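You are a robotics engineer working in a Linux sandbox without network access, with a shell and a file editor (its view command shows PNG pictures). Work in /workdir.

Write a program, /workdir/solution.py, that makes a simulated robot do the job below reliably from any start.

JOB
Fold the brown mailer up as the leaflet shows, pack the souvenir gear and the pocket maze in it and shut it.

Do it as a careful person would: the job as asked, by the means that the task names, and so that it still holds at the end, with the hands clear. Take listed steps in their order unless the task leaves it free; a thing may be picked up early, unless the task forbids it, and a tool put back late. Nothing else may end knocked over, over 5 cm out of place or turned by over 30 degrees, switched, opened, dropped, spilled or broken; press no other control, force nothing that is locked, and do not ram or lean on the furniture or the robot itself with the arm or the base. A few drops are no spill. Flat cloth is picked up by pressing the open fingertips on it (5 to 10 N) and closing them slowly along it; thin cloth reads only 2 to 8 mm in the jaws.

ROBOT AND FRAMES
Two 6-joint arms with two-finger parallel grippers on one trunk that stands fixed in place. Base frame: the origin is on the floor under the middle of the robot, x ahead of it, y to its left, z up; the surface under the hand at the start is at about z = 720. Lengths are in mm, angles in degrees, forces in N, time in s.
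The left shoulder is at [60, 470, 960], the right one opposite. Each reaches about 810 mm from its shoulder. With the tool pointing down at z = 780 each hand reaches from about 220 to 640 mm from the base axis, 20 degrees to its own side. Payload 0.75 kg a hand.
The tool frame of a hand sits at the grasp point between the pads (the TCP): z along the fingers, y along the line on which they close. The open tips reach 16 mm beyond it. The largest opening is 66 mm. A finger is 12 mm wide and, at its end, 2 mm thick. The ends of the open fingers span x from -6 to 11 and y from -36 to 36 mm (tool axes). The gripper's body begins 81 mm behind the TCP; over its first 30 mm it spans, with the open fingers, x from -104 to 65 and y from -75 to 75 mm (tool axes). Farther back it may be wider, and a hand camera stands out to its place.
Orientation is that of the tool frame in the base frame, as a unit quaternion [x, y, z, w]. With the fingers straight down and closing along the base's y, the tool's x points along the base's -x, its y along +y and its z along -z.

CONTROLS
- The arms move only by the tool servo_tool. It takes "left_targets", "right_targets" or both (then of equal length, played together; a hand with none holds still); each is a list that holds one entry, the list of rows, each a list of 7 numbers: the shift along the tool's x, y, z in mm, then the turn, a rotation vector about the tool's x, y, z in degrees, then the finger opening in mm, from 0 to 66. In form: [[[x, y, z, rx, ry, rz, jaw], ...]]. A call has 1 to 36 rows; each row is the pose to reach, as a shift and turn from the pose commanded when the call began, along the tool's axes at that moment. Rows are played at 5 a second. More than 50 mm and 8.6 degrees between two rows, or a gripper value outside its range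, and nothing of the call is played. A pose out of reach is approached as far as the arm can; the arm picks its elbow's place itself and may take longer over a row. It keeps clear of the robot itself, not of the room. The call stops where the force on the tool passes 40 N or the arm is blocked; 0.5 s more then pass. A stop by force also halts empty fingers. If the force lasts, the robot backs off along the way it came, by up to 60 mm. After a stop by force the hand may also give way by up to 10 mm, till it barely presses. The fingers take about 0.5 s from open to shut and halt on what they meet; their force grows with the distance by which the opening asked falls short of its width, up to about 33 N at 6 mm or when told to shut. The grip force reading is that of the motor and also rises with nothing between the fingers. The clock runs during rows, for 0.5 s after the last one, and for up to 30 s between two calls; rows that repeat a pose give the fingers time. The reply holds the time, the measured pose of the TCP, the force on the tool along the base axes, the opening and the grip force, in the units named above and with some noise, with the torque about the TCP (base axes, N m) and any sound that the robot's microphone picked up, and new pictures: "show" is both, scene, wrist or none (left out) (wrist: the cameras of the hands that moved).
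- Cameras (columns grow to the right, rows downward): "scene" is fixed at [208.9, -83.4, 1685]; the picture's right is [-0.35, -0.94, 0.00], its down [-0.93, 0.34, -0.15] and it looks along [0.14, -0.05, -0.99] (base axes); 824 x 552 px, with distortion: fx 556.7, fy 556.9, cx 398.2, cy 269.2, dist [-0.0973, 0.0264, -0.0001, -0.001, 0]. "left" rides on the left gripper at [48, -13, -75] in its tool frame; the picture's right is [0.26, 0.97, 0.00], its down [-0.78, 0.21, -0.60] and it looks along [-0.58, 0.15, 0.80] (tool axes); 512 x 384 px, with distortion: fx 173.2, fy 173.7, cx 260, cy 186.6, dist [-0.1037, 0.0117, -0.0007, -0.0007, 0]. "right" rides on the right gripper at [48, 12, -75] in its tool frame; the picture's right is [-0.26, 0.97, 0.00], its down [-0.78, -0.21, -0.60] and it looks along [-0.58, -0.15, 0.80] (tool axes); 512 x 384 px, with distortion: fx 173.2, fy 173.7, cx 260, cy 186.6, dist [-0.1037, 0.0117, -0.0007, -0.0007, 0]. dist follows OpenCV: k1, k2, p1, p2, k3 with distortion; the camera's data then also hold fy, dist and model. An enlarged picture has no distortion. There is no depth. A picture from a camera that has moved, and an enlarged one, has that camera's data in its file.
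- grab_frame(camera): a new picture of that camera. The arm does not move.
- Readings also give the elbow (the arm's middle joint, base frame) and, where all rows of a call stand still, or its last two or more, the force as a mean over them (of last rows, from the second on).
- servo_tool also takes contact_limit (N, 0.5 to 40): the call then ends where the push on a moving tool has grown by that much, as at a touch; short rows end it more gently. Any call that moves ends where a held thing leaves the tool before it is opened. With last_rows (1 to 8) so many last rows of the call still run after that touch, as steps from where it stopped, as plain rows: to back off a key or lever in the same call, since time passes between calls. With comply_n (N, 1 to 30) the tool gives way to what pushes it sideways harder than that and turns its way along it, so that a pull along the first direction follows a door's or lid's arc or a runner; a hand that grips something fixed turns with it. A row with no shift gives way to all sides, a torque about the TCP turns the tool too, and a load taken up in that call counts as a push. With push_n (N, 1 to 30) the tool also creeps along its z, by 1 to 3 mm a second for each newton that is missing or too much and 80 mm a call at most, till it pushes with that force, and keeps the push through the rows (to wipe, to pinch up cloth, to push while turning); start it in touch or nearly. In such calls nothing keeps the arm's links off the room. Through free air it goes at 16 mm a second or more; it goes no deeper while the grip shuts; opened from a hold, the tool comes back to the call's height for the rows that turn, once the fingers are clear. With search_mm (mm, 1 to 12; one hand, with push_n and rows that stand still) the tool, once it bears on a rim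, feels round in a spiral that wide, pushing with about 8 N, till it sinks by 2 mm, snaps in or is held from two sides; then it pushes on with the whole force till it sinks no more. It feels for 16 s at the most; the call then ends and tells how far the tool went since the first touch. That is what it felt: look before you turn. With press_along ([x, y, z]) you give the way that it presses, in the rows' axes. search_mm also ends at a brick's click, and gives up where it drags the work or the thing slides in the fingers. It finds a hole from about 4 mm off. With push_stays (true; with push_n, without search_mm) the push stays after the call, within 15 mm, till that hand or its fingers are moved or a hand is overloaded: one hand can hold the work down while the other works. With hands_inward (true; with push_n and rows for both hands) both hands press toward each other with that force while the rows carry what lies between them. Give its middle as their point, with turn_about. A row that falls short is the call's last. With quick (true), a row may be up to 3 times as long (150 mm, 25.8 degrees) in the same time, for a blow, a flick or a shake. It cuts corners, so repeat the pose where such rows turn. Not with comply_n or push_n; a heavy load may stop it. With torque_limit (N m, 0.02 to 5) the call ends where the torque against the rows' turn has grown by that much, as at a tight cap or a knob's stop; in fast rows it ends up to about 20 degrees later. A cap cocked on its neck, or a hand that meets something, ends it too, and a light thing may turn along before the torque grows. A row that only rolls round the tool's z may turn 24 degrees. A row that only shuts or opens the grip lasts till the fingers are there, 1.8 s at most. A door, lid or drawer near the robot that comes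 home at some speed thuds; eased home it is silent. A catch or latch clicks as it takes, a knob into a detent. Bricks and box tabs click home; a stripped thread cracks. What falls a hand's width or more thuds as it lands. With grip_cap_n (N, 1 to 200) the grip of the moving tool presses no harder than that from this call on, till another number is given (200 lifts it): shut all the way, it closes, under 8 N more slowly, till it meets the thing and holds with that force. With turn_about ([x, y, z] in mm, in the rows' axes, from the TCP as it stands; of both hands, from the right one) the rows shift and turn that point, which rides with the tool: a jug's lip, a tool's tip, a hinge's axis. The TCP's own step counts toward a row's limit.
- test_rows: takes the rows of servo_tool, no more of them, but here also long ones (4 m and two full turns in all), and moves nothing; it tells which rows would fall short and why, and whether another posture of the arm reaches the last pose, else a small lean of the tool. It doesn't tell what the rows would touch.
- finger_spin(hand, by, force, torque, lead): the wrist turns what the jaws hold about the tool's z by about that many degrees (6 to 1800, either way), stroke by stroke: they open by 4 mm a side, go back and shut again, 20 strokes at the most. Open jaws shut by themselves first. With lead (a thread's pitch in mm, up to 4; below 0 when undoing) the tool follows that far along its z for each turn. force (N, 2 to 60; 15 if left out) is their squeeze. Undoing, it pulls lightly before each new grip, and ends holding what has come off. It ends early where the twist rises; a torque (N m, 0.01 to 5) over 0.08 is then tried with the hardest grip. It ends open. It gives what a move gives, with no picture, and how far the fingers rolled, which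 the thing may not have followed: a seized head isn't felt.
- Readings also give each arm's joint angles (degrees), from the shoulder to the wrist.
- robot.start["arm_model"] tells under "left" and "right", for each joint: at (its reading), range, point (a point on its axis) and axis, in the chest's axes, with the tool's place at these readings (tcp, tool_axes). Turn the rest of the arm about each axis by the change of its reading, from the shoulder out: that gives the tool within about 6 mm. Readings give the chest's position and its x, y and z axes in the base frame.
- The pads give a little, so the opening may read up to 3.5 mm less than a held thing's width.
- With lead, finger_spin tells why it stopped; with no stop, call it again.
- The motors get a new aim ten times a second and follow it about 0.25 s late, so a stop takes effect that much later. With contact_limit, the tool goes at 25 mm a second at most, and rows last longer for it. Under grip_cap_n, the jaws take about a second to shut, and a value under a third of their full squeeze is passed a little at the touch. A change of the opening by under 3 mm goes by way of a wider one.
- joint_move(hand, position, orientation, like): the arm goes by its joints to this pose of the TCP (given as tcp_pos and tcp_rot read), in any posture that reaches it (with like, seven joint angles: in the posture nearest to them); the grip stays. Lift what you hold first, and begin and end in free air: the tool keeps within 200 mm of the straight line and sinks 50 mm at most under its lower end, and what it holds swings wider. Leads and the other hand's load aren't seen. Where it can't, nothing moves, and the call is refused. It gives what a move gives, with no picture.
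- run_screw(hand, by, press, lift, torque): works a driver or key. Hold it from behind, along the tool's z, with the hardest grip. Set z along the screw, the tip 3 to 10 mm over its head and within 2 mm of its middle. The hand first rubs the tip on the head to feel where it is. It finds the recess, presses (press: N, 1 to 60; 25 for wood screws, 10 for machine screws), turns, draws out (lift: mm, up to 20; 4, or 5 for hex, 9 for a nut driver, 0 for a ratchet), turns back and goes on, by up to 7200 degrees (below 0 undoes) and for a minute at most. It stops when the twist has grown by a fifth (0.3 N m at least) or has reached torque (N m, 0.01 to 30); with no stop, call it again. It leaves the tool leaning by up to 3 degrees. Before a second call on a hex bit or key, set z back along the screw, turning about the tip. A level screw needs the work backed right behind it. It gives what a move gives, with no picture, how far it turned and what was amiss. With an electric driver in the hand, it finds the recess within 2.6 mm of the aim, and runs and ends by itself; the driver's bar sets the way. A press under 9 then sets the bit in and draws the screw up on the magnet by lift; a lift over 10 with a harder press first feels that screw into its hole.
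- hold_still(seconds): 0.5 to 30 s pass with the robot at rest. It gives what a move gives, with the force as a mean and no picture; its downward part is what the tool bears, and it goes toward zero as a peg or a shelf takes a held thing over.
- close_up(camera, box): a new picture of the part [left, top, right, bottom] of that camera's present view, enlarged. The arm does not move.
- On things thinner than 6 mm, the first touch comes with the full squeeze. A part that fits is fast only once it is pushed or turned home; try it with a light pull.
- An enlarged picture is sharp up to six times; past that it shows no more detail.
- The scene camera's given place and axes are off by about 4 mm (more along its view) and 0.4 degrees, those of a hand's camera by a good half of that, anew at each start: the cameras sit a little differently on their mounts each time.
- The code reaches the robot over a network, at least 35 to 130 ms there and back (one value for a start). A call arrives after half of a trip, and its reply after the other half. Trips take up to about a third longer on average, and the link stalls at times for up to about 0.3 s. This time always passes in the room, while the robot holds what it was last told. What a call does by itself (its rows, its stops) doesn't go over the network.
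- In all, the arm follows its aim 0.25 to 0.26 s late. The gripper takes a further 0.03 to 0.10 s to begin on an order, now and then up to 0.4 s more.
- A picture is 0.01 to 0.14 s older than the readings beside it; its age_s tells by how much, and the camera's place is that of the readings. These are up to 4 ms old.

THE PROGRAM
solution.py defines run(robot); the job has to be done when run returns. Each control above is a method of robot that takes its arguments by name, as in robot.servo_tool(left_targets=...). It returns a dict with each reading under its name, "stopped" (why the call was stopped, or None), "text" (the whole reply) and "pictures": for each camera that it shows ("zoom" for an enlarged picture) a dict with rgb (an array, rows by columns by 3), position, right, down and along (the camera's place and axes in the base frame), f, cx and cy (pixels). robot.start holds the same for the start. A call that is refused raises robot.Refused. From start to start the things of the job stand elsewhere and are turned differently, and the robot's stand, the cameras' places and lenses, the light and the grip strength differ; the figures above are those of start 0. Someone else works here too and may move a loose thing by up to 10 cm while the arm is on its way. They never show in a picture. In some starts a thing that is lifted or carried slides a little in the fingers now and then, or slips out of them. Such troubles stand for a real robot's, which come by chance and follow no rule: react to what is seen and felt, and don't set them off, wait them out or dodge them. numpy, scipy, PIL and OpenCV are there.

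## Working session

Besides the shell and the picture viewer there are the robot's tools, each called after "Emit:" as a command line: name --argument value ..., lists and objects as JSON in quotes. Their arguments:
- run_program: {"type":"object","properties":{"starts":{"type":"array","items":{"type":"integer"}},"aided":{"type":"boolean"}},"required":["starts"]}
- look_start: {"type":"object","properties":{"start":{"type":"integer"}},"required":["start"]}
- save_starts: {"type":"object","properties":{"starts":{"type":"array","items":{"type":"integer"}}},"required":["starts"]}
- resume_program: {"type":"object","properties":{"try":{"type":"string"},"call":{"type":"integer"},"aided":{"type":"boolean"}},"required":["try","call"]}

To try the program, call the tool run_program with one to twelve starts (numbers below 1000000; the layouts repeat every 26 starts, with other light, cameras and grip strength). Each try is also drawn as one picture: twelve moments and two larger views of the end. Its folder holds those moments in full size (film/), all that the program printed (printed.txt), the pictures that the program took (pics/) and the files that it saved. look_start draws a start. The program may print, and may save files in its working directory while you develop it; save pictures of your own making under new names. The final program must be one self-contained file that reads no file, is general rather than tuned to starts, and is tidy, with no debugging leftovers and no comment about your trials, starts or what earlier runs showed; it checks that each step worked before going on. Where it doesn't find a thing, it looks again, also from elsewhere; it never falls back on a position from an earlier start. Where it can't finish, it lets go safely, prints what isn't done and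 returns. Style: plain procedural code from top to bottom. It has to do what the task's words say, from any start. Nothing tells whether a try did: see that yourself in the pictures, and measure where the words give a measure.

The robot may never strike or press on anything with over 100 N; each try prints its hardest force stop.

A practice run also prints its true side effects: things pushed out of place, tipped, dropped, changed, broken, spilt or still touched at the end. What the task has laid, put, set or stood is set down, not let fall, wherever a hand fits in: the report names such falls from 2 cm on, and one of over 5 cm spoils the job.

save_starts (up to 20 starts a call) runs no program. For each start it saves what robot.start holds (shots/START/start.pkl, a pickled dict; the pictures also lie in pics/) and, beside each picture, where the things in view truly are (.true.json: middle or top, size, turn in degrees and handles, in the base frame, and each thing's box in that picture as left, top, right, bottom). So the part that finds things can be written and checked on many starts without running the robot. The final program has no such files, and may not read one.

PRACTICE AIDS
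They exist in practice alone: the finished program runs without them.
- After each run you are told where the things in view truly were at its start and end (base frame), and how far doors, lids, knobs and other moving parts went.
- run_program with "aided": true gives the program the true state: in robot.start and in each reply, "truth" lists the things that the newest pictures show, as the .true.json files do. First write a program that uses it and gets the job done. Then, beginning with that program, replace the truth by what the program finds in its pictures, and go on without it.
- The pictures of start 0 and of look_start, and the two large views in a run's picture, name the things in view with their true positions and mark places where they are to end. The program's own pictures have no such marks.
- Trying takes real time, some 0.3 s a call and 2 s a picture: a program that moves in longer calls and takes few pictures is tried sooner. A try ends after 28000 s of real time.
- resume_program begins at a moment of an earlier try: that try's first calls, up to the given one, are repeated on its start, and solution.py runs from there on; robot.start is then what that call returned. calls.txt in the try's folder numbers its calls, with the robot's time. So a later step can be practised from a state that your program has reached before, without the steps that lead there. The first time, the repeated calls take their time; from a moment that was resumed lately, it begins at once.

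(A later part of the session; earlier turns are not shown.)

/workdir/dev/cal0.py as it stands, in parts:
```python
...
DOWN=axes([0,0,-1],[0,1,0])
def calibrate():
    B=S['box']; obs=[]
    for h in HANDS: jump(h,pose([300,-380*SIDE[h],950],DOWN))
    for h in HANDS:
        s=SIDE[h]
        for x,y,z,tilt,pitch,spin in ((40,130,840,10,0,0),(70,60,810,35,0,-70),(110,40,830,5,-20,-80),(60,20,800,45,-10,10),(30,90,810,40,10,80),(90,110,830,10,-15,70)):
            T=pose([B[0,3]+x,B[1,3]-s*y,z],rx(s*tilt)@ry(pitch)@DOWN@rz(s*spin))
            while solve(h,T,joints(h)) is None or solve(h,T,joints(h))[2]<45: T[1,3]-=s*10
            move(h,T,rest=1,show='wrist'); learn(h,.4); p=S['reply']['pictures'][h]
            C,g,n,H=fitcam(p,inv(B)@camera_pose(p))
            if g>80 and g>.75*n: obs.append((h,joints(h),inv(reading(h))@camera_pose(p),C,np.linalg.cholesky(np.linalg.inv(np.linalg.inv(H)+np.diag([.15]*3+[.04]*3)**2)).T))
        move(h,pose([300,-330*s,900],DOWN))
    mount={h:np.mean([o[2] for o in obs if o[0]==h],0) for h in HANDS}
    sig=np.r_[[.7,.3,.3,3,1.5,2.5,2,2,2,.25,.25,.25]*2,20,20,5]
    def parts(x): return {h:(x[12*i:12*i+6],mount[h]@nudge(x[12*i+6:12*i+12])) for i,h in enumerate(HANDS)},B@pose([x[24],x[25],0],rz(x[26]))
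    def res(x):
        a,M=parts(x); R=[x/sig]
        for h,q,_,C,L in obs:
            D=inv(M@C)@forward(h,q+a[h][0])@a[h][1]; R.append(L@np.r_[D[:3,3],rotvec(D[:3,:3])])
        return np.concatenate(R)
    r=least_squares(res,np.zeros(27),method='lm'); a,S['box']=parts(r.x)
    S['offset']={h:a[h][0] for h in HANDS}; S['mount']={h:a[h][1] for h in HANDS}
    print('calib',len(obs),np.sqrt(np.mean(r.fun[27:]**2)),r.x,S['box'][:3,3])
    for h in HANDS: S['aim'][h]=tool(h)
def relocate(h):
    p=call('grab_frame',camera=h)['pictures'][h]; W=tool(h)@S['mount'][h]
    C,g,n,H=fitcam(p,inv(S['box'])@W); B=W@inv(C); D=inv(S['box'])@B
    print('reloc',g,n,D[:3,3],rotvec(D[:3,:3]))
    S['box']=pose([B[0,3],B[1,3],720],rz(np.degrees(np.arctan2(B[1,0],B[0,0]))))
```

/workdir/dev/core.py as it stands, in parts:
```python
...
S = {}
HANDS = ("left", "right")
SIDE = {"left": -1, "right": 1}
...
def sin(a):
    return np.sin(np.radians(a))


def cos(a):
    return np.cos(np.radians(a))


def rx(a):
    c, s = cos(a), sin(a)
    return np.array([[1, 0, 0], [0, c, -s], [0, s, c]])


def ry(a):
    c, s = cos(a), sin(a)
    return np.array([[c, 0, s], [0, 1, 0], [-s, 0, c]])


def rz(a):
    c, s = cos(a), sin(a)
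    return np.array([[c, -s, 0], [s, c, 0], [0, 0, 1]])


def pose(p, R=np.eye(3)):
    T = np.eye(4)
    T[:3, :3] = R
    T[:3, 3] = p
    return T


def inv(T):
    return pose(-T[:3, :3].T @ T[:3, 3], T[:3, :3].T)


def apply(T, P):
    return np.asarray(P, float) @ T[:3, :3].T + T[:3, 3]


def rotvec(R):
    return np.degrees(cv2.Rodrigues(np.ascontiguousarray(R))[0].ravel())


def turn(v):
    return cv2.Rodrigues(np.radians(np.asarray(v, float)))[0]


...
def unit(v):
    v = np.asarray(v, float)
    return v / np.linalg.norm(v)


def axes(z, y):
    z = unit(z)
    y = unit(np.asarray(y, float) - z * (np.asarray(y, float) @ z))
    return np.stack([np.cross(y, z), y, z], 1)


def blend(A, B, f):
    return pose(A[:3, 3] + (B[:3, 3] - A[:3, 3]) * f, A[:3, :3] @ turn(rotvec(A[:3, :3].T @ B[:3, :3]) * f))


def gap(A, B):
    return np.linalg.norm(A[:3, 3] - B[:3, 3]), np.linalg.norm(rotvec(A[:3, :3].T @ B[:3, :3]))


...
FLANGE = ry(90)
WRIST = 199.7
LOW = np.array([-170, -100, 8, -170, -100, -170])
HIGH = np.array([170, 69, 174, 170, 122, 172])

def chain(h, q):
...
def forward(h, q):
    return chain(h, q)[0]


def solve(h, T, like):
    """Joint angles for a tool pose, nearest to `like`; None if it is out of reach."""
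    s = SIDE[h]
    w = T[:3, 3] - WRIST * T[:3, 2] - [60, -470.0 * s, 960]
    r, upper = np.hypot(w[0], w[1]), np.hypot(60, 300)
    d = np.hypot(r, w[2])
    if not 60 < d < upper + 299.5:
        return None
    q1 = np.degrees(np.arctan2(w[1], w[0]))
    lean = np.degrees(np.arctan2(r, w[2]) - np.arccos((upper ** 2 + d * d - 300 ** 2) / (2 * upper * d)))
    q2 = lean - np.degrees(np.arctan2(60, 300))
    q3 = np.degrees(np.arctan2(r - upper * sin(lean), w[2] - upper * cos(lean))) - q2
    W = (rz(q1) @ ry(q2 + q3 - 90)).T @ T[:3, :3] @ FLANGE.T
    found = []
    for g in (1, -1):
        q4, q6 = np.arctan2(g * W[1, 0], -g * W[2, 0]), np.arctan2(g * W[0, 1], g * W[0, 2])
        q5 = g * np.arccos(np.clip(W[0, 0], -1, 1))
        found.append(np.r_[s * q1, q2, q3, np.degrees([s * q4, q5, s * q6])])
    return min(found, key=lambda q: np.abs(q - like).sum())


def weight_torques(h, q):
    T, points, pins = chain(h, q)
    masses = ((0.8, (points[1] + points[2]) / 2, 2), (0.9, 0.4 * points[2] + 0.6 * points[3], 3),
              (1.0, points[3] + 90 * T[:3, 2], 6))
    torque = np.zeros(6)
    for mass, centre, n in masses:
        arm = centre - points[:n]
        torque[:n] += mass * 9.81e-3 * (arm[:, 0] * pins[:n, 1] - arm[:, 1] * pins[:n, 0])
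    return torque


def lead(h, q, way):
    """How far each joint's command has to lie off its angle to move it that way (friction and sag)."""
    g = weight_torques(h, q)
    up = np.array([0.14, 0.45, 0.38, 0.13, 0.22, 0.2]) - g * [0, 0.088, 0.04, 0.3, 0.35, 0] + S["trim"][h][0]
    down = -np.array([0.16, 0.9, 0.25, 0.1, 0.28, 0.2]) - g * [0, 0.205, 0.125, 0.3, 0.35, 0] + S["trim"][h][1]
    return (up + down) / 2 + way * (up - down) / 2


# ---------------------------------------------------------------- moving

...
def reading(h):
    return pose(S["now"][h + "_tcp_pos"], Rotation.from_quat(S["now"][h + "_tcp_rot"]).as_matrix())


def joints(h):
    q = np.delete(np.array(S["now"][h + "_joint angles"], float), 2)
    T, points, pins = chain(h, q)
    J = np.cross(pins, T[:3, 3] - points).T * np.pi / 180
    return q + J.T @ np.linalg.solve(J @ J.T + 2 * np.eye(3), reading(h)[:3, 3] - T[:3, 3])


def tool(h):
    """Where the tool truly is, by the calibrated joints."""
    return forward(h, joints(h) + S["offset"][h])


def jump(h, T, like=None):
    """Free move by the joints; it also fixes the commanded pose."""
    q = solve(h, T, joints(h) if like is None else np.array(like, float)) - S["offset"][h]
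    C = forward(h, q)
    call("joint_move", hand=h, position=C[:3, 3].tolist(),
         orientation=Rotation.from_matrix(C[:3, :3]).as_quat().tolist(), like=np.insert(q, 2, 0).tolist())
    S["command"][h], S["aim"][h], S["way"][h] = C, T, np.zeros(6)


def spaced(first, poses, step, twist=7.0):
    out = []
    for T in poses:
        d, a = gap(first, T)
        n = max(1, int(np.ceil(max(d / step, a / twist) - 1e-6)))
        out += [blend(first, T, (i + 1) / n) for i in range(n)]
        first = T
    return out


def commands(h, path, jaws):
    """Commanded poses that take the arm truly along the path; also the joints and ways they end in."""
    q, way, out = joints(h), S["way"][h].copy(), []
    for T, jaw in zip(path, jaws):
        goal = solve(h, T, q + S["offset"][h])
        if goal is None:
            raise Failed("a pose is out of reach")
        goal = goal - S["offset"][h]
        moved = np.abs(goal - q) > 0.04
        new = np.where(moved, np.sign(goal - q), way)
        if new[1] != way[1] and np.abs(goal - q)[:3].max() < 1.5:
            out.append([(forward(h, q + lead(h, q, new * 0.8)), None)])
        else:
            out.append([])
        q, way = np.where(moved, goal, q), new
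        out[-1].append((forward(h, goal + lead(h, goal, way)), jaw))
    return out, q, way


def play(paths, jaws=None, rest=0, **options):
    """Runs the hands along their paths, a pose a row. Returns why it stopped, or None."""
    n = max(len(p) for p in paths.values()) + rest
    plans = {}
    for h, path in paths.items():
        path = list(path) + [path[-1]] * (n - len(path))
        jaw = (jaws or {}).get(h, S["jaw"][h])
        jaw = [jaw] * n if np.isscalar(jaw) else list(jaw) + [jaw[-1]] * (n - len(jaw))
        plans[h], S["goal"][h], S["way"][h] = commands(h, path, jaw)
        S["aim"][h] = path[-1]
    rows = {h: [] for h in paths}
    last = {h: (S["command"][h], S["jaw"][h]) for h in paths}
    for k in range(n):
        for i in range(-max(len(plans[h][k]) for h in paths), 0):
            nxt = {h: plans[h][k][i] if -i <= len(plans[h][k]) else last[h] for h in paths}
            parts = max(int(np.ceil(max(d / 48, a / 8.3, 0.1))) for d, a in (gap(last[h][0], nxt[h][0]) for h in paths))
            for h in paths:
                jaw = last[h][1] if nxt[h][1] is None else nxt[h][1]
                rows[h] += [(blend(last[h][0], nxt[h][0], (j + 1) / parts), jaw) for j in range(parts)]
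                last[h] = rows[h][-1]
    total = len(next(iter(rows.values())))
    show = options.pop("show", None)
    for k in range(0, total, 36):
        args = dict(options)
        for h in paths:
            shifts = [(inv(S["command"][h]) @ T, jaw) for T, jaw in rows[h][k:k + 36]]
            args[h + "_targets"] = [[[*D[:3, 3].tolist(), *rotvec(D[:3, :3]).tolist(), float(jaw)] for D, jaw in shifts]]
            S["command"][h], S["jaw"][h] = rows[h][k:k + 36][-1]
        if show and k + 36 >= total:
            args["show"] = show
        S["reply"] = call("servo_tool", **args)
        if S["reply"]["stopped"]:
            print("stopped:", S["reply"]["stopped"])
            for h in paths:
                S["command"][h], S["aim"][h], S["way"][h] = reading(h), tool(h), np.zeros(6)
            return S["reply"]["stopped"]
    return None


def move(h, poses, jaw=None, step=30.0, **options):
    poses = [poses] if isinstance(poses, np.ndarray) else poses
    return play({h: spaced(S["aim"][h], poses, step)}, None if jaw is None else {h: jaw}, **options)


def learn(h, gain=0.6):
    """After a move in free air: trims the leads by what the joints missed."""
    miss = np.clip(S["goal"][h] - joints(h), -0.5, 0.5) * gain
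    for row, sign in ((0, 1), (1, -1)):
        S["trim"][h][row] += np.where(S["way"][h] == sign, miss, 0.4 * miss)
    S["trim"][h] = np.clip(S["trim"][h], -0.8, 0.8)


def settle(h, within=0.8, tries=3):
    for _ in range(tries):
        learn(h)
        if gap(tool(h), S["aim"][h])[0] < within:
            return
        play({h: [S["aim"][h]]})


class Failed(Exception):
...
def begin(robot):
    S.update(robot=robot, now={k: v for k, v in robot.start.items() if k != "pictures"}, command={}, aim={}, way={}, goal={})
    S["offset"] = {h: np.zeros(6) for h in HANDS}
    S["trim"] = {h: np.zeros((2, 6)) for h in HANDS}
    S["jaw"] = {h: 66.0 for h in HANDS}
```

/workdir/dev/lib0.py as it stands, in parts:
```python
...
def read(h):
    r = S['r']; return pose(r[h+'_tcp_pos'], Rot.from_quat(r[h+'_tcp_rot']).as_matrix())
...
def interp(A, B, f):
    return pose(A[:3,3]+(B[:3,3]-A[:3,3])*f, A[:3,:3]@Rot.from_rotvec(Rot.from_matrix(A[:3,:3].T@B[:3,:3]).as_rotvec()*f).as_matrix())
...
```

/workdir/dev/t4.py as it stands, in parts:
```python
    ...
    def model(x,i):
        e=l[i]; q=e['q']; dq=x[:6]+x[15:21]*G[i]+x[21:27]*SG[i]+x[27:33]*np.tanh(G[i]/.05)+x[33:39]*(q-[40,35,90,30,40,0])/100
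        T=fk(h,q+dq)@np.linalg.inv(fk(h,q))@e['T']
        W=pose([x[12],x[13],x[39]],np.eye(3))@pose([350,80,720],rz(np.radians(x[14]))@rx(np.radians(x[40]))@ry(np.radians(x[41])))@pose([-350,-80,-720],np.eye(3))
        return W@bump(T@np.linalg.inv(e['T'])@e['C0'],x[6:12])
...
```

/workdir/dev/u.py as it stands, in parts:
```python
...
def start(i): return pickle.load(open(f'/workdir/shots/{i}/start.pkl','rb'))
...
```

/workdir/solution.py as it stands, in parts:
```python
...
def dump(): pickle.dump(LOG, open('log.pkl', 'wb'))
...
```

```bash
cd /workdir/dev; cat > model.py <<'EOF'


# ---------------------------------------------------------------- the mailer
# Its frame: origin under the middle of the floor, u to the right, v toward the lid, w up.

CARD = 2.4


def both_sides(half):
    return half + [(-u, v) for u, v in half[::-1]]


def both_ends(half):
    return half + [(u, -v) for u, v in half[::-1]]


# name: parent, the way it points when flat, where its crease lies along that way, outline
PANELS = {
    "floor": (None, (0, 0), 0, both_sides([(88.3, -52.4), (88.3, 52.4)])),
    "front": ("floor", (0, -1), 52.4, both_sides([(5.5, -102.3), (9.5, -106.3), (11, -111.8), (85.8, -111.8), (85.8, -52.4)])),
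    "back": ("floor", (0, 1), 52.4, both_sides([(85.8, 52.4), (85.8, 111.4)])),
    "lid": ("back", (0, 1), 111.4, both_sides([(78, 111.4), (78, 213)])),
    "tuck": ("lid", (0, 1), 213, both_sides([(72.5, 213), (72.5, 244.5), (70.9, 252.7), (66.2, 259.7), (59.2, 264.4), (51, 266)])),
}
EAR = [(85, 55.5), (128.8, 55.5), (133.1, 59.8), (133.1, 94), (108, 108.3), (85, 109.7)]
SIDE_PANELS = {
    "front ear": ("front", 85, [(u, -v) for u, v in EAR[::-1]]),
    "back ear": ("back", 85, EAR),
    "wing": ("lid", 77, [(77, 114.1), (85, 115.1), (93, 118.4), (102, 124.6), (110.7, 133.6), (120.2, 146), (127, 157.5),
                         (127, 188.6), (77, 207.2)]),
    "outer": ("floor", 88.3, both_ends([(88.3, -54.3), (147.4, -54.3)])),
    "top": ("outer", 147.4, both_ends([(147.4, -50.2), (154.1, -50.2)])),
    "inner": ("top", 154.1, both_ends([(154.1, -50.2), (210.6, -47), (210.6, -38), (213.9, -35.4), (213.9, -19.6), (210.6, -17)])),
}
for hand, sign in SIDE.items():
    for part, (parent, crease, outline) in SIDE_PANELS.items():
        PANELS[f"{hand} {part}"] = (parent if parent in PANELS else f"{hand} {parent}", (sign, 0), crease,
                                    [(sign * u, v) for u, v in outline[::sign]])


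def placed(name, folds):
    """Takes a panel's points from the flat blank to where they are with the creases at these angles."""
    parent, way, crease, _ = PANELS[name]
    if parent is None:
        return np.eye(4)
    pin = np.array([way[0] * crease, way[1] * crease, CARD / 2])
    R = turn(np.array([way[1], -way[0], 0.0]) * folds.get(name, 0.0))
    return placed(parent, folds) @ pose(pin - R @ pin, R)


UPRIGHT = axes([0, 0, -1], [-1, 0, 0])
TIP = (2.5, 0, 16)


def lean(out=0.0, fore=0.0, spin=0.0):
    """A hand's attitude over the mailer's right half: leaning to the right, leaning to the robot, turned about itself."""
    return ry(out) @ rx(fore) @ UPRIGHT @ rz(spin)


def at(h, place, R, point=TIP):
    """The tool pose that puts this point of the hand at a place of the mailer; mirrored for the left hand."""
    T = pose(np.asarray(place, float) - R @ point, R)
    return S["box"] @ np.diag([SIDE[h], 1, 1, 1]) @ T @ np.diag([1, SIDE[h], 1, 1])
EOF
cat > plan.py <<'EOF'
import os
D=os.path.dirname(os.path.abspath(__file__))
exec(open(D+'/core.py').read()); exec(open(D+'/model.py').read())
from scipy.spatial import cKDTree
np.set_printoptions(precision=1,suppress=True,linewidth=200)
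def boxpts(x0,x1,y0,y1,z0,z1,st=6):
    g=np.stack(np.meshgrid(*[np.linspace(a,b,max(2,int((b-a)/st)+2)) for a,b in((x0,x1),(y0,y1),(z0,z1))],indexing='ij'),-1)
    m=np.ones(g.shape[:3],bool); m[1:-1,1:-1,1:-1]=False
    return g[m]
def finger(jaw):
    P=[]
    for z in np.r_[np.arange(16,-20,-2.),np.arange(-20,-77,-4.)]:
        d=16-z; yi=jaw/2+0.095*d; yo=jaw/2+np.interp(d,[0,46,68,92],[2,20.5,27,27])
        x0=np.interp(d,[0,70,76,92],[-3.5,-26,-18,-18]); x1=np.interp(d,[0,66,76,92],[8.5,30,18,18])
        p=boxpts(x0,x1,yi,yo,z,z,4); P+= [p,p*[1,-1,1]]
    return np.unique(np.vstack(P).round(2),axis=0)
BODY={'rail':boxpts(-20,20,-75,75,-101,-76),'motor':boxpts(-38,22,-22,22,-136,-90),'d405':np.vstack([boxpts(-113,-62,-24,24,-138,-100),boxpts(-62,-38,-24,24,-138,-115)]),
      'cam':np.vstack([boxpts(38,64,-24,24,-96,-73),boxpts(20,40,-16,16,-92,-84)]),'wrist':boxpts(-30,30,-30,30,-215,-136,10)}
_F={}
def cloud(jaw):
    j=int(round(jaw))
    if j not in _F:
        f=finger(j); d=dict(BODY); d['tip']=f[f[:,2]>4]; d['finger']=f[f[:,2]<=4]; _F[j]=d
    return _F[j]
def armpts(h,q):
    T,pts,pins=chain(h,q); a,b=pts[2],pts[3]; d=unit(b-a); e=unit(np.cross(d,[0,0,1])); f=np.cross(d,e)
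    return np.array([a+(b-a)*t+30*(cos(k)*e+sin(k)*f) for t in np.linspace(0,1.05,22) for k in range(0,360,45)])
DT={}
for n,(_,_,_,o) in PANELS.items():
    im=np.full((900,900),255,np.uint8); cv2.fillPoly(im,[np.round((np.array(o)+450)*16).astype(np.int32)],0,shift=4); DT[n]=cv2.distanceTransform(im,cv2.DIST_L2,5)
def ik(h,T):
    s=SIDE[h]; q=solve(h,T,np.array([45,40,90,0,40,0.]))
    if q is None: return None
    if q[4]<0: q=np.r_[q[:3],(q[3]+360)%360-180,-q[4],(q[5]+360)%360-180]
    return q
def world(h,T,jaw):
    d={k:apply(T,p) for k,p in cloud(jaw).items()}; q=ik(h,T)
    if q is not None: d['arm']=armpts(h,q)
    return d,q
def clear(h,T,jaw,folds,skip=(),other=None):
    """list of (clearance,what)"""
    W,q=world(h,T,jaw); out=[]
    if q is None: return [(-99,'reach')],None
    out+=[((q[2]-28)*1.0,'stretch'),((q[4]-8)*1.5,'q5'),(HIGH[4]-q[4],'q5max'),(165-abs(q[3]),'q4'),(165-abs(q[5]),'q6'),((HIGH[1]-q[1])*2,'q2'),((HIGH[2]-q[2]),'q3')]
    names=list(W); allp=np.vstack([W[k] for k in names]); lab=np.concatenate([[i]*len(W[k]) for i,k in enumerate(names)]); ok=lab!=names.index('tip')
    d=np.where(lab<names.index('tip'),allp[:,2]-720,99); out.append((d.min(),names[lab[d.argmin()]]+'-table'))
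    d=np.maximum(allp[:,0]-170,allp[:,2]-852); out.append((d.min(),names[lab[d.argmin()]]+'-platform'))
    for n in PANELS:
        if n=='floor': continue
        p=apply(inv(S['box']@placed(n,folds)),allp); ij=np.clip(np.round(p[:,:2]+450).astype(int),0,899)
        d=np.hypot(DT[n][ij[:,1],ij[:,0]],np.maximum(np.abs(p[:,2]-1.2)-1.2,0))
        flat=abs(placed(n,folds)[2,2]-1)<1e-3 and placed(n,folds)[2,3]<1
        if flat or any(k in n for k in skip): d=np.where(lab<names.index('tip'),d,99)
        out.append((d.min(),names[lab[d.argmin()]]+'-'+n))
    if other is not None:
        d=other.query(allp[::2])[0]; out.append((d.min(),names[lab[::2][d.argmin()]]+'-other'))
    return sorted(out),q
def tree(h,T,jaw): return cKDTree(np.vstack(list(world(h,T,jaw)[0].values())))
def report(tag,h,frames,skip=(),other=None,n=4):
    best={}; Q=[]
    for T,jaw,folds in frames:
        o,q=clear(h,T,jaw,folds,skip,other); Q.append(q)
        for c,w in o: best[w]=min(best.get(w,99),c)
    o=sorted((c,w) for w,c in best.items())
    if tag is not None:
        Qa=np.array([q for q in Q if q is not None]).reshape(-1,6)
        print(tag,' '.join('%s %.0f;'%(w,c) for c,w in o[:n]),'| q3',Qa[:,2].round()[[0,-1]] if len(Qa) else '','q4',Qa[:,3].round()[[0,-1]] if len(Qa) else '','q5min',Qa[:,4].min().round() if len(Qa) else '','q6',Qa[:,5].round()[[0,-1]] if len(Qa) else '')
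    return o[0][0]
def draw(hands,folds,name='a'):
    ims=[]
    for ax in ((0,2),(1,2),(0,1)):
        im=np.full((520,620,3),255,np.uint8)
        def px(P): return np.round(np.c_[310+P[:,ax[0]]*1.1,(470 if ax[1]==2 else 330)-P[:,ax[1]]*1.1]).astype(np.int32)
        for h,T,jaw in hands:
            for p in px(apply(inv(S['box']),np.vstack(list(world(h,T,jaw)[0].values())))): cv2.circle(im,tuple(map(int,p)),0,(200,80,0) if h=='left' else (0,120,0),-1)
        for n,(_,_,_,o) in PANELS.items(): cv2.polylines(im,[px(apply(placed(n,folds),np.c_[o,[1.2]*len(o)]))],True,(0,60,200),1,cv2.LINE_AA)
        ims.append(im)
    cv2.imwrite(f'/workdir/pics/{name}.png',np.hstack(ims))
def setbox(x,y,yaw=-90): S['box']=pose([x,y,720],rz(yaw))
def sym(**k):
    d={}
    for n,a in k.items():
        n=n.replace('_',' ')
        if n in PANELS: d[n]=a
        else:
            for h in HANDS: d[f'{h} {n}']=a
    return d
EOF
cat > p1.py <<'EOF'
from plan import *
# back pry, front pry, side pry
for x,y in ((300,20),(340,20),(370,20),(340,60),(340,-20)):
    setbox(x,y); print('box',x,y)
    for spin in (90,-90):
        sg=1 if spin==90 else -1
        report(f' backpry {spin}','left',[(at('left',[102,49,2.4],rx(a)@lean(0,0,spin),(2.5,-sg*30,16)),60,{'back':a}) for a in (0,20,40,55)],skip=('ear','wing','outer'))
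        report(f' frontpry {spin}','left',[(at('left',[45,-50,2.4],rx(-a)@lean(0,0,spin),(2.5,sg*30,16)),60,{'back':25,'front':a}) for a in (0,20,40,55)],skip=('front',))
    for spin in (0,180):
      for h in HANDS:
        sg=1 if spin==0 else -1
        report(f' sidepry {h} {spin}',h,[(at(h,[150,0,2.4],ry(-a)@lean(0,0,spin),(2.5,sg*30,16)),60,{'back':25,h+' inner':a}) for a in (0,20,40,50)],skip=('inner','top'))
EOF
python3 p1.py
```

```text
box 300 20
 backpry 90 q6 -5; arm-platform -4; tip-back 10; rail-front 16; | q3 [ 89. 114.] q4 [  0. -92.] q5min 33.0 q6 [ 137. -120.]
 frontpry 90 rail-platform -25; q6 7; q2 15; rail-back 15; | q3 [100.  65.] q4 [ 0. 38.] q5min 42.0 q6 [158. 127.]
 backpry -90 arm-platform -4; tip-back 10; rail-front 16; rail-left outer 16; | q3 [ 88. 113.] q4 [ -0. -91.] q5min 33.0 q6 [-42.  59.]
 frontpry -90 rail-platform -25; q2 13; rail-back 15; rail-table 18; | q3 [99. 63.] q4 [-0. 39.] q5min 43.0 q6 [-21. -52.]
 sidepry left 0 q5max 27; rail-table 27; q2 27; finger-back 33; | q3 [118.  76.] q4 [  0. -22.] q5min 33.0 q6 [48. 69.]
 sidepry right 0 q2 15; q5max 19; rail-table 27; finger-back 33; | q3 [110.  62.] q4 [  0. -21.] q5min 37.0 q6 [52. 68.]
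 sidepry left 180 d405-platform 14; rail-table 27; q5max 27; q2 28; | q3 [118.  76.] q4 [ -0. -21.] q5min 32.0 q6 [-131. -111.]
 sidepry right 180 d405-platform 14; q2 15; q5max 20; rail-table 27; | q3 [111.  63.] q4 [ -0. -20.] q5min 36.0 q6 [-127. -112.]
box 340 20
 backpry 90 q6 2; tip-back 10; rail-front 16; rail-left outer 16; | q3 [ 81. 110.] q4 [  0. -95.] q5min 34.0 q6 [ 134. -123.]
 frontpry 90 q2 3; q6 11; rail-back 15; rail-platform 15; | q3 [95. 53.] q4 [ 0. 37.] q5min 45.0 q6 [154. 130.]
 backpry -90 tip-back 10; rail-front 16; rail-left outer 16; rail-left front ear 16; | q3 [ 79. 109.] q4 [ -0. -94.] q5min 35.0 q6 [-46.  56.]
 frontpry -90 q2 1; rail-back 15; rail-platform 15; rail-table 18; | q3 [94. 51.] q4 [-0. 37.] q5min 45.0 q6 [-26. -50.]
 sidepry left 0 q2 20; q5max 24; rail-table 27; finger-back 33; | q3 [111.  68.] q4 [  0. -24.] q5min 36.0 q6 [44. 64.]
 sidepry right 0 q2 6; q5max 16; stretch 25; rail-table 27; | q3 [104.  53.] q4 [  0. -24.] q5min 40.0 q6 [48. 63.]
 sidepry left 180 q2 21; q5max 25; rail-table 27; q6 29; | q3 [112.  69.] q4 [ -0. -24.] q5min 36.0 q6 [-136. -115.]
 sidepry right 180 q2 7; q5max 17; stretch 26; rail-table 27; | q3 [104.  54.] q4 [ -0. -23.] q5min 40.0 q6 [-132. -117.]
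box 370 20
 backpry 90 q6 8; tip-back 10; rail-front 16; rail-left outer 16; | q3 [ 73. 106.] q4 [  0. -96.] q5min 33.0 q6 [ 132. -126.]
 frontpry 90 q2 -9; stretch 11; q5max 13; q6 15; | q3 [91. 39.] q4 [ 0. 37.] q5min 47.0 q6 [150. 132.]
 backpry -90 tip-back 10; rail-front 16; rail-left outer 16; rail-left front ear 16; | q3 [ 72. 105.] q4 [ -0. -95.] q5min 34.0 q6 [-48.  53.]
 frontpry -90 q2 -12; stretch 8; q5max 12; rail-back 15; | q3 [90. 36.] q4 [-0. 37.] q5min 47.0 q6 [-29. -46.]
 sidepry left 0 q2 14; q5max 22; rail-table 27; finger-back 33; | q3 [105.  61.] q4 [  0. -27.] q5min 39.0 q6 [41. 61.]
 sidepry right 0 q2 -3; q5max 13; stretch 15; rail-table 27; | q3 [98. 43.] q4 [  0. -26.] q5min 43.0 q6 [45. 58.]
 sidepry left 180 q2 15; q5max 22; q6 26; rail-table 27; | q3 [106.  62.] q4 [ -0. -26.] q5min 39.0 q6 [-139. -119.]
 sidepry right 180 q2 -1; q5max 13; stretch 17; rail-table 27; | q3 [99. 45.] q4 [ -0. -26.] q5min 43.0 q6 [-135. -121.]
box 340 60
 backpry 90 q6 2; tip-back 10; rail-front 16; rail-left outer 16; | q3 [ 89. 118.] q4 [   0. -103.] q5min 29.0 q6 [ 130. -116.]
 frontpry 90 q6 14; rail-back 15; rail-platform 15; q2 15; | q3 [105.  65.] q4 [ 0. 34.] q5min 40.0 q6 [151. 123.]
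 backpry -90 tip-back 10; rail-front 16; rail-left outer 16; rail-left front ear 16; | q3 [ 88. 117.] q4 [  -0. -102.] q5min 30.0 q6 [-49.  63.]
 frontpry -90 q2 14; rail-back 15; rail-platform 15; rail-table 18; | q3 [104.  64.] q4 [-0. 35.] q5min 40.0 q6 [-29. -56.]
 sidepry left 0 rail-table 27; q2 31; q5max 31; finger-back 33; | q3 [117.  80.] q4 [  0. -26.] q5min 33.0 q6 [39. 65.]
 sidepry right 0 q2 -21; stretch -3; q5max 2; rail-table 27; | q3 [95. 25.] q4 [  0. -25.] q5min 45.0 q6 [51. 58.]
 sidepry left 180 q6 25; rail-table 27; q5max 31; q2 32; | q3 [118.  81.] q4 [ -0. -26.] q5min 32.0 q6 [-140. -114.]
 sidepry right 180 q2 -17; stretch 0; q5max 3; rail-table 27; | q3 [96. 28.] q4 [ -0. -24.] q5min 44.0 q6 [-128. -121.]
box 340 -20
 backpry 90 q6 3; tip-back 10; rail-front 16; rail-left outer 16; | q3 [ 70. 101.] q4 [  0. -87.] q5min 38.0 q6 [ 137. -131.]
 frontpry 90 q2 -16; stretch 4; q6 9; q5max 13; | q3 [85. 32.] q4 [ 0. 41.] q5min 50.0 q6 [156. 139.]
 backpry -90 tip-back 10; rail-front 16; rail-left outer 16; rail-left front ear 16; | q3 [ 69. 100.] q4 [ -0. -87.] q5min 38.0 q6 [-43.  48.]
 frontpry -90 q2 -21; stretch -1; q5max 12; rail-back 15; | q3 [83. 27.] q4 [-0. 41.] q5min 51.0 q6 [-24. -40.]
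 sidepry left 0 q2 6; q5max 16; stretch 25; rail-table 27; | q3 [104.  53.] q4 [  0. -24.] q5min 40.0 q6 [48. 63.]
 sidepry right 0 q2 20; q5max 24; rail-table 27; finger-back 33; | q3 [111.  68.] q4 [  0. -24.] q5min 36.0 q6 [44. 64.]
 sidepry left 180 q2 7; q5max 17; stretch 26; rail-table 27; | q3 [104.  54.] q4 [ -0. -23.] q5min 40.0 q6 [-132. -117.]
 sidepry right 180 q2 21; q5max 25; rail-table 27; q6 29; | q3 [112.  69.] q4 [ -0. -24.] q5min 36.0 q6 [-136. -115.]
```

```bash
cd /workdir/dev; python3 - <<'EOF'
s=open('core.py').read()
a=s.index('def solve(h, T, like):'); b=s.index('def weight_torques')
s=s[:a]+'''def solve(h, T):
    """Joint angles for a tool pose; None if it is out of reach."""
    s = SIDE[h]
    w = T[:3, 3] - WRIST * T[:3, 2] - [60, -470.0 * s, 960]
    r, upper = np.hypot(w[0], w[1]), np.hypot(60, 300)
    d = np.hypot(r, w[2])
    if not 60 < d < upper + 298:
        return None
    q1 = np.degrees(np.arctan2(w[1], w[0]))
    lean = np.degrees(np.arctan2(r, w[2]) - np.arccos((upper ** 2 + d * d - 300 ** 2) / (2 * upper * d)))
    q2 = lean - np.degrees(np.arctan2(60, 300))
    q3 = np.degrees(np.arctan2(r - upper * sin(lean), w[2] - upper * cos(lean))) - q2
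    W = (rz(q1) @ ry(q2 + q3 - 90)).T @ T[:3, :3] @ FLANGE.T
    q4, q5, q6 = np.arctan2(W[1, 0], -W[2, 0]), np.arccos(np.clip(W[0, 0], -1, 1)), np.arctan2(W[0, 1], W[0, 2])
    return np.r_[s * q1, q2, q3, np.degrees([s * q4, q5, s * q6])]


def reachable(h, T, margin=0.0):
    q = solve(h, T)
    return q is not None and bool(np.all(q > LOW + margin) and np.all(q < HIGH - margin))


'''+s[b:]
s=s.replace('LOW = np.array([-170, -100, 8, -170, -100, -170])','LOW = np.array([-170, -100, 12, -168, 3, -168])').replace('HIGH = np.array([170, 69, 174, 170, 122, 172])','HIGH = np.array([170, 68, 172, 168, 121, 168])\nGIVE = np.array([0.08, 0.147, 0.08, 0.5, 0.4, 0.5])')
a=s.index('def weight_torques'); b=s.index('# ---------------------------------------------------------------- moving')
s=s[:a]+'''def lead(h, q, way, load):
    """How far each joint's command has to lie off its angle to move it that way: friction, sag and a push downward."""
    T, points, pins = chain(h, q)

    def torque(centre, n=6):
        arm = (centre - points) * 1e-3
        return (arm[:, 0] * pins[:, 1] - arm[:, 1] * pins[:, 0]) * (np.arange(6) < n)

    weight = 9.81 * (0.8 * torque((points[1] + points[2]) / 2, 2) + 0.9 * torque(0.4 * points[2] + 0.6 * points[3], 3)
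                     + torque(points[3] + 90 * T[:3, 2] - 15 * T[:3, 0]))
    friction = np.array([0.135, 0.42, 0.235, 0.17, 0.25, 0.22]) + np.abs(weight) * [0, 0.085, 0.064, 0.05, 0.2, 0]
    sag = np.array([0.02, -0.38, -0.08, 0, -0.05, 0]) - weight * [0, 0.12, 0.057, 0.9, 0.37, 0.5]
    trim = S["trim"][h]
    push = GIVE * load[0] * torque(apply(T, load[1]))
    return sag + push + trim.mean(0) + way * (friction + (trim[0] - trim[1]) / 2)


'''+s[b:]
a=s.index('def jump(h, T, like=None):'); b=s.index('def spaced')
s=s[:a]+'''def jump(h, T):
    """Free move by the joints; it also fixes the commanded pose."""
    q = solve(h, T) - S["offset"][h]
    C = forward(h, q)
    call("joint_move", hand=h, position=C[:3, 3].tolist(),
         orientation=Rotation.from_matrix(C[:3, :3]).as_quat().tolist(), like=np.insert(q, 2, 0).tolist())
    S["command"][h], S["aim"][h], S["way"][h], S["goal"][h] = C, T, np.zeros(6), q


'''+s[b:]
a=s.index('def commands('); b=s.index('def play(')
s=s[:a]+'''def commands(h, path):
    """Commanded poses that take the arm truly along the path; also the joints and ways they end in."""
    q, way, out, load = joints(h), S["way"][h].copy(), [], S["load"][h]
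    if load[0] and S["goal"].get(h) is not None:
        q = S["goal"][h]
    for T in path:
        if not reachable(h, T):
            raise Failed(f"a pose is out of the {h} hand's reach")
        goal = solve(h, T) - S["offset"][h]
        if np.abs(goal - q).max() > 60:
            raise Failed(f"the {h} wrist would have to flip")
        moved = np.abs(goal - q) > 0.04
        new = np.where(moved, np.sign(goal - q), way)
        out.append([])
        if new[1] != way[1] and np.abs(goal - q)[:3].max() < 1.5:
            out[-1].append(forward(h, q + lead(h, q, new * 0.8, load)))
        q, way = np.where(moved, goal, q), new
        out[-1].append(forward(h, goal + lead(h, goal, way, load)))
    return out, q, way


'''+s[b:]
a=s.index('def play('); b=s.index('    total = len(')
s=s[:a]+'''def play(paths, jaws=None, rest=0, **options):
    """Runs the hands along their paths, a pose a row. Returns why it stopped, or None."""
    n = max(len(p) for p in paths.values()) + rest
    plans, openings = {}, {}
    for h, path in paths.items():
        jaw = (jaws or {}).get(h, S["jaw"][h])
        openings[h] = [jaw] * n if np.isscalar(jaw) else list(jaw) + [jaw[-1]] * (n - len(jaw))
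        plans[h], S["goal"][h], S["way"][h] = commands(h, list(path) + [path[-1]] * (n - len(path)))
        S["aim"][h] = path[-1]
    rows = {h: [] for h in paths}
    last = {h: S["command"][h] for h in paths}
    for k in range(n):
        for i in range(-max(len(plans[h][k]) for h in paths), 0):
            nxt = {h: plans[h][k][i] if -i <= len(plans[h][k]) else last[h] for h in paths}
            parts = max(int(np.ceil(max(d / 48, a / 8.3, 0.1))) for d, a in (gap(last[h], nxt[h]) for h in paths))
            for h in paths:
                rows[h] += [(blend(last[h], nxt[h], (j + 1) / parts), openings[h][k]) for j in range(parts)]
            last = nxt
'''+s[b:]
s=s.replace('''                S["command"][h], S["aim"][h], S["way"][h] = reading(h), tool(h), np.zeros(6)
''','''                S["command"][h], S["aim"][h], S["way"][h], S["goal"][h] = reading(h), tool(h), np.zeros(6), joints(h)
''')
s=s.replace('''def learn(h''','''def swing(h, T, jaw=None, **options):
    """Through free air by the joints, so that the wrist never has to flip."""
    if not reachable(h, T):
        raise Failed(f"a pose is out of the {h} hand's reach")
    a, b = solve(h, S["aim"][h]), solve(h, T)
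    n = int(np.abs((b - a) / [4, 4, 5, 7, 7, 8]).max()) + 1
    return move(h, [forward(h, a + (b - a) * (i + 1) / n) for i in range(n)], jaw, 45, **options)


def bear(h, newtons, point=(0, 0, 16), **options):
    """Makes the hand press down with that point of it from now on."""
    S["load"][h] = (newtons, point)
    return play({h: [S["aim"][h]]}, **options)


def learn(h''')
s=s.replace('''    S["jaw"] = {h: 66.0 for h in HANDS}''','''    S["jaw"] = {h: 66.0 for h in HANDS}
    S["load"] = {h: (0, (0, 0, 16)) for h in HANDS}''')
open('core.py','w').write(s)
s=open('cal0.py').read()
s=s.replace("while solve(h,T,joints(h)) is None or solve(h,T,joints(h))[2]<45","while solve(h,T) is None or solve(h,T)[2]<45").replace("move(h,T,rest=1,show='wrist')","swing(h,T,rest=1,show='wrist')").replace("move(h,pose([300,-330*s,900],DOWN))","swing(h,pose([300,-330*s,900],DOWN))")
open('cal0.py','w').write(s)
s=open('plan.py').read()
a=s.index('def ik(');b=s.index('def world')
s=s[:a]+'ik=solve\n'+s[b:]
open('plan.py','w').write(s)
EOF
cat > dbg.py <<'EOF'


import pickle, os
np.set_printoptions(precision=1, suppress=True, linewidth=200)
_call = call
def call(name, **args):
    r = _call(name, **args); S['n'] = S.get('n', 0) + 1
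    if 'truth' in r:
        S.setdefault('true', {}).update({t['name'].replace('brown mailer ', ''): t for t in r['truth']})
    if r.get('text') and any(k in r['text'] for k in ('click', 'thud', 'short', 'reach', 'heard', 'sound')): print('TEXT', S['n'], [l for l in r['text'].split('\n') if any(k in l for k in ('click', 'thud', 'short', 'reach', 'heard', 'sound'))])
    return r
def mark(tag):
    print('MARK', tag, 'call', S['n'], 't', S['now']['time'])
    pickle.dump({k: v for k, v in S.items() if k not in ('robot', 'reply')}, open(f"state_{S['n']}.pkl", 'wb'))
def restore(robot, run, n):
    import glob
    S.update(pickle.load(open(glob.glob(f'/workdir/runs/{run}*/state_{n}.pkl')[0], 'rb'))); S['robot'] = robot
def err(h, tag='', off=(2.5, 0, 16)):
    M = inv(S['box']); A = M @ tool(h); B = M @ S['aim'][h]; off = np.array(off) * [1, SIDE[h], 1]
    print(tag, h[0], 'tip', apply(A, off), 'err', apply(A, off) - apply(B, off), 'rot', rotvec(A[:3, :3] @ B[:3, :3].T), 'F', M[:3, :3] @ S['now'][h + '_contact_force'], 'w', S['now'][h + '_grip_width'], S['now'][h + '_grip_force'])
def truth(tag='', cams=('scene',)):
    S['true'] = {}
    for cam in cams: call('grab_frame', camera=cam)
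    tr(tag)
def tr(tag=''):
    d = S.get('true', {}); m = d.get('brown mailer', {})
    print(tag, 'TRUTH', m.get('centre'), m.get('yaw'), m.get('tilt'), ' '.join(''.join(w[0] for w in k.split()) + '=%.1f' % v['now'] for k, v in sorted(d.items()) if 'now' in v and abs(v['now']) > 0.7))
    S['true'] = {}
EOF
cat > e9.py <<'EOF'
def pry(h, pivot, way, spin, span, roll, cap=7, press=13):
    R0=lean(0,0,spin); sg=np.sign(R0[:2,1]@way); axis=np.array([way[1],-way[0],0.])
    def P(a,w,jaw): return at(h,[*pivot,w],turn(axis*a)@R0,(2.5,-sg*jaw/2,16))
    j0=min(66,span+5); t0=-1.7; o=(2.5,-sg*j0/2,16); o2=(2.5,sg*j0/2,16)
    swing(h,P(t0,90,j0),jaw=j0); move(h,P(t0,45,j0),rest=1); learn(h); relocate(h)
    move(h,P(t0,9,j0),step=12); settle(h)
    move(h,P(t0,2.4,j0),step=3); bear(h,press,np.array(o)*[1,SIDE[h],1],rest=1); err(h,' in',o); err(h,' out',o2)
    move(h,S['aim'][h],jaw=span-20,grip_cap_n=cap,rest=5); err(h,' shut',o)
    j=S['now'][h+'_grip_width']
    for a0,a1 in ((0,15),(15,30),(30,45),(45,roll)):
        play({h:[P(a,2.4,j0) for a in np.arange(a0+2.5,a1+.1,2.5)]},show='wrist'); err(h,' %d'%a1,o); tr('   ')
    move(h,S['aim'][h],jaw=j0,grip_cap_n=200,rest=2); bear(h,0)
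    T=S['aim'][h]; move(h,[T@pose([0,0,-15]),pose([0,0,60])@T@pose([0,0,-15])],step=10); truth('after',('scene',h))
def run(robot):
    begin(robot)
    m=[t for t in robot.start['truth'] if t['name']=='brown mailer'][0]
    S['box']=pose([m['centre'][0],m['centre'][1],720],rz(m['yaw']))
    calibrate(); mark('calibrated')
    try:
        pry('left',(103,49),(0,1),-90,59.5,55); mark('back')
        swing('left',at('left',[150,0,130],lean(0,0,0)))
        pry('left',(152,0),(1,0),0,58.6,45); mark('left')
        swing('left',pose([300,330,900],DOWN))
        pry('right',(152,0),(1,0),0,58.6,45); mark('right')
    except Failed as e: print(e)
EOF
cat > mk.sh <<'EOF'
cd /workdir/dev; cat core.py model.py cal0.py dbg.py "$@" > ../solution.py
EOF
sh mk.sh e9.py
```

```text
(no output)
```

Emit:
run_program --starts '[8]' --aided true

```text
start 8: the program crashed; ended at 114 s after 44 calls; force stops 0; side effects: mailer left roll is still touched; picture: runs/019_start8/film.png
truly, at the start (base frame, mm): brown mailer middle [320.0, 51.0, 721.0], turned -80.0 degrees; souvenir gear middle [447.0, -124.0, 728.0], turned 79.0 degrees; brown mailer inside top [324.0, 51.0, 723.0], turned -80.0 degrees; pocket maze middle [601.0, -73.0, 728.0], turned 18.0 degrees; brown mailer right inner wall middle [351.0, -130.0, 721.0], turned to 0.0 degrees (shut 90.0, open 0.0); brown mailer right wall top middle [345.0, -98.0, 721.0], turned to 0.0 degrees (shut 90.0, open 0.0); brown mailer right outer wall middle [340.0, -66.0, 721.0], turned to -0.0 degrees (shut 90.0, open 0.0); brown mailer right back ear middle [418.0, -42.0, 721.0], turned to 0.0 degrees (shut 90.0, open 0.0); brown mailer right front ear middle [259.0, -69.0, 721.0], turned to -0.0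 degrees (shut 90.0, open 0.0); brown mailer right lid wing middle [497.0, -19.0, 721.0], turned to 0.0 degrees (shut 90.0, open 0.0); brown mailer left outer wall middle [301.0, 167.0, 721.0], turned to -0.0 degrees (shut 90.0, open 0.0); brown mailer back wall middle [401.0, 64.0, 721.0], turned to -0.0 degrees (shut 90.0, open 0.0); brown mailer left back ear middle [382.0, 171.0, 721.0], turned to 0.0 degrees (shut 90.0, open 0.0); brown mailer left wall top middle [295.0, 200.0, 721.0], turned to 0.0 degrees (shut 90.0, open 0.0); brown mailer front wall middle [240.0, 37.0, 721.0], turned to -0.0 degrees (shut 90.0, open 0.0); brown mailer left front ear middle [223.0, 144.0, 721.0], turned to -0.0 degrees (shut 90.0, open 0.0)
truly, at the end (base frame, mm): brown mailer middle [321.0, 59.0, 722.0], turned -81.0 degrees; souvenir gear middle [447.0, -124.0, 728.0], turned 79.0 degrees; pocket maze middle [601.0, -73.0, 728.0], turned 18.0 degrees; brown mailer left wall top middle [297.0, 208.0, 722.0], turned to -0.3 degrees (shut 90.0, open 0.0); brown mailer left inner wall middle [292.0, 240.0, 722.0], turned to 0.4 degrees (shut 90.0, open 0.0); brown mailer left outer wall middle [302.0, 176.0, 722.0], turned to 0.0 degrees (shut 90.0, open 0.0); brown mailer left back ear middle [383.0, 179.0, 722.0], turned to 0.5 degrees (shut 90.0, open 0.0); brown mailer left front ear middle [224.0, 153.0, 722.0], turned to 0.1 degrees (shut 90.0, open 0.0); brown mailer left lid wing middle [466.0, 182.0, 722.0], turned to 0.0 degrees (shut 90.0, open 0.0); brown mailer back wall middle [402.0, 72.0, 722.0], turned to -0.0 degrees (shut 90.0, open 0.0); brown mailer front wall middle [240.0, 46.0, 722.0], turned to -0.0 degrees (shut 90.0, open 0.0); brown mailer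 lid middle [481.0, 85.0, 722.0], turned to 0.0 degrees (shut 90.0, open 0.0); brown mailer right outer wall middle [340.0, -57.0, 722.0], turned to 0.0 degrees (shut 90.0, open 0.0); brown mailer right back ear middle [418.0, -34.0, 722.0], turned to 0.0 degrees (shut 90.0, open 0.0); brown mailer right front ear middle [259.0, -60.0, 722.0], turned to 0.0 degrees (shut 90.0, open 0.0); brown mailer right inner wall middle [350.0, -122.0, 722.0], turned to -0.0 degrees (shut 90.0, open 0.0)
truly, parts that move: brown mailer right inner wall turns from 90 (shut) to 0 (open) degrees: 0 at the start, 0 to 0 on the way, -0 at the end; brown mailer right wall top turns from 90 (shut) to 0 (open) degrees: 0 at the start, 0 to 0 on the way, -0 at the end; brown mailer right outer wall turns from 90 (shut) to 0 (open) degrees: -0 at the start, -0 to -0 on the way, 0 at the end; brown mailer right back ear turns from 90 (shut) to 0 (open) degrees: 0 at the start, 0 to 0 on the way, 0 at the end; brown mailer right front ear turns from 90 (shut) to 0 (open) degrees: -0 at the start, -0 to -0 on the way, 0 at the end; brown mailer right lid wing turns from 90 (shut) to 0 (open) degrees: 0 at the start, 0 to 0 on the way, -0 at the end; brown mailer left outer wall turns from 90 (shut) to 0 (open) degrees: -0 at the start, -0.1 to 0.1 on the way, 0 at the end; brown mailer back wall turns from 90 (shut) to 0 (open) degrees: -0 at the start, -0 to 0.1 on the way, -0 at the end
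 0.1
 out l tip [-103.6  113.4    0.6] err [-0.6 -0.1  0.1] rot [-0.2 -0.1  0.5] F [-4.3 -3.  14.1] w 66.0 0.1
 shut l tip [-102.    48.     2.9] err [ 1.  -1.   0.5] rot [-0.3  0.1  0.4] F [-6.7 -6.9 14.1] w 59.5 6.0
 15 l tip [-102.4   47.1    0.7] err [ 0.6 -1.9 -1.7] rot [-0.4 -0.1  0.4] F [ 7.2  5.  -3.2] w 43.2 0.0
    TRUTH [325.0, 52.0, 722.0] -82.0 0 
 30 l tip [-104.1   47.9   -2. ] err [-1.1 -1.1 -4.4] rot [-0.4 -0.1  0.2] F [0.9 2.9 4.4] w 40.0 0.1
    TRUTH [324.0, 52.0, 722.0] -82.0 0 
 45 l tip [-104.9   47.1   -4. ] err [-1.9 -1.9 -6.4] rot [-0.8  0.4  0.3] F [2.7 2.1 2.8] w 40.2 0.1
    TRUTH [324.0, 52.0, 721.0] -81.0 0 
 55 l tip [-105.7   46.6   -5.3] err [-2.7 -2.4 -7.7] rot [-1.1  0.4 -0.1] F [2.4 1.2 1.7] w 40.0 0.2
    TRUTH [324.0, 52.0, 722.0] -81.0 0 
after TRUTH [323.0, 51.0, 722.0] -81.0 0 
MARK back call 32 t 88.2
reloc 95 98 [0.1 3.7 0.9] [-0.2 -0.3 -0.5]
 in l tip [-151.1    1.2    3. ] err [0.9 1.2 0.6] rot [ 0.2 -0.1 -0.1] F [-2.4 -1.4 13.9] w 63.8 0.1
 out l tip [-214.6    1.3    1. ] err [0.9 1.3 0.5] rot [ 0.2 -0.1 -0.1] F [-2.4 -1.4 13.9] w 63.8 0.1
 shut l tip [-149.6    1.     2.8] err [2.4 1.  0.4] rot [ 0.2 -0.4 -0.2] F [-4.5 -2.9 15.5] w 58.6 8.2
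 15 l tip [-151.1    0.7    1. ] err [ 0.9  0.7 -1.4] rot [ 0.1 -0.   0.1] F [-2.6 -1.1  6.2] w 44.6 0.1
    TRUTH [322.0, 56.0, 722.0] -81.0 0 
 30 l tip [-155.4   -0.    -2.6] err [-3.4 -0.  -5. ] rot [0.  0.5 0.1] F [-3.1 -1.7  3.5] w 38.6 0.1
    TRUTH [321.0, 60.0, 722.0] -81.0 0 
 45 l tip [-154.7   -0.5   -4.6] err [-2.7 -0.5 -7. ] rot [-0.   0.1  0. ] F [-8.1 -4.2  3.1] w 38.6 0.1
    TRUTH [321.0, 59.0, 722.0] -81.0 0 
Traceback (most recent call last):
  File "solution.py", line 489, in run
    pry('left',(152,0),(1,0),0,58.6,45); mark('left')
    ~~~^^^^^^^^^^^^^^^^^^^^^^^^^^^^^^^^
  File "solution.py", line 478, in pry
    play({h:[P(a,2.4,j0) for a in np.arange(a0+2.5,a1+.1,2.5)]},show='wrist'); err(h,' %d'%a1,o); tr('   ')
    ~~~~^^^^^^^^^^^^^^^^^^^^^^^^^^^^^^^^^^^^^^^^^^^^^^^^^^^^^^^^^^^^^^^^^^^^^
  File "solution.py", line 223, in play
    plans[h], S["goal"][h], S["way"][h] = commands(h, list(path) + [path[-1]] * (n - len(path)))
                                                                    ~~~~^^^^
IndexError: list index out of range
```

```bash
cd /workdir/dev; cat > e9.py <<'EOF'
def test(h, pivot, way, spin, span, t0, cap, short, press=12):
    R0=lean(0,0,spin); sg=np.sign(R0[:2,1]@way); axis=np.array([way[1],-way[0],0.])
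    def P(a,w,jaw): return at(h,[*pivot,w],turn(axis*a)@R0,(2.5,-sg*jaw/2,16))
    j0=min(66,span+5); o=(2.5,-sg*j0/2,16); o2=(2.5,sg*j0/2,16)
    print('TEST',t0,cap,short)
    move(h,P(t0,45,j0),jaw=j0,grip_cap_n=200,rest=1); relocate(h)
    move(h,P(t0,9,j0),step=12); settle(h)
    move(h,P(t0,2.4,j0),step=3); bear(h,press,np.array(o)*[1,SIDE[h],1],rest=1)
    def st():
        M=inv(S['box'])@tool(h); j=S['now'][h+'_grip_width']; w=[apply(M,[2.5,k*sg*SIDE[h]*j/2,16])[2] for k in (-1,1)]
        return '[%.1f %.1f j%.1f g%.1f F%.0f]'%(*w,j,S['now'][h+'_grip_force'],S['now'][h+'_contact_force'][2])
    out=[st()]
    move(h,S['aim'][h],jaw=span-short,grip_cap_n=cap,rest=5); out.append(st())
    for a in (0,2,5,9,15):
        play({h:spaced(S['aim'][h],[P(a,2.4,j0)],5,2)},show='wrist' if a==15 else None); out.append('%d'%a+st())
    print(' '.join(out)); tr('   ')
    play({h:spaced(S['aim'][h],[P(4,2.4,j0)],5,3)})
    move(h,S['aim'][h],jaw=j0,grip_cap_n=200,rest=2); bear(h,0)
def run(robot):
    restore(robot,'019',16)
    swing('left',at('left',[180,0,90],lean()))
    for t0,cap,short in ((-1.7,7,10),(-1.7,3,10),(-1.7,200,2),(-2.5,7,10),(-2.5,3,10),(-2.5,200,2),(-3.2,4,10),(-3.2,200,2)):
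        test('left',(151,0),(1,0),0,59.6,t0,cap,short)
EOF
sed -i 's/^    print(.reloc.*$/    S["reloc"]=(g,n,D[:3,3],rotvec(D[:3,:3]))/' cal0.py
sh mk.sh e9.py
```

```text
(no output)
```

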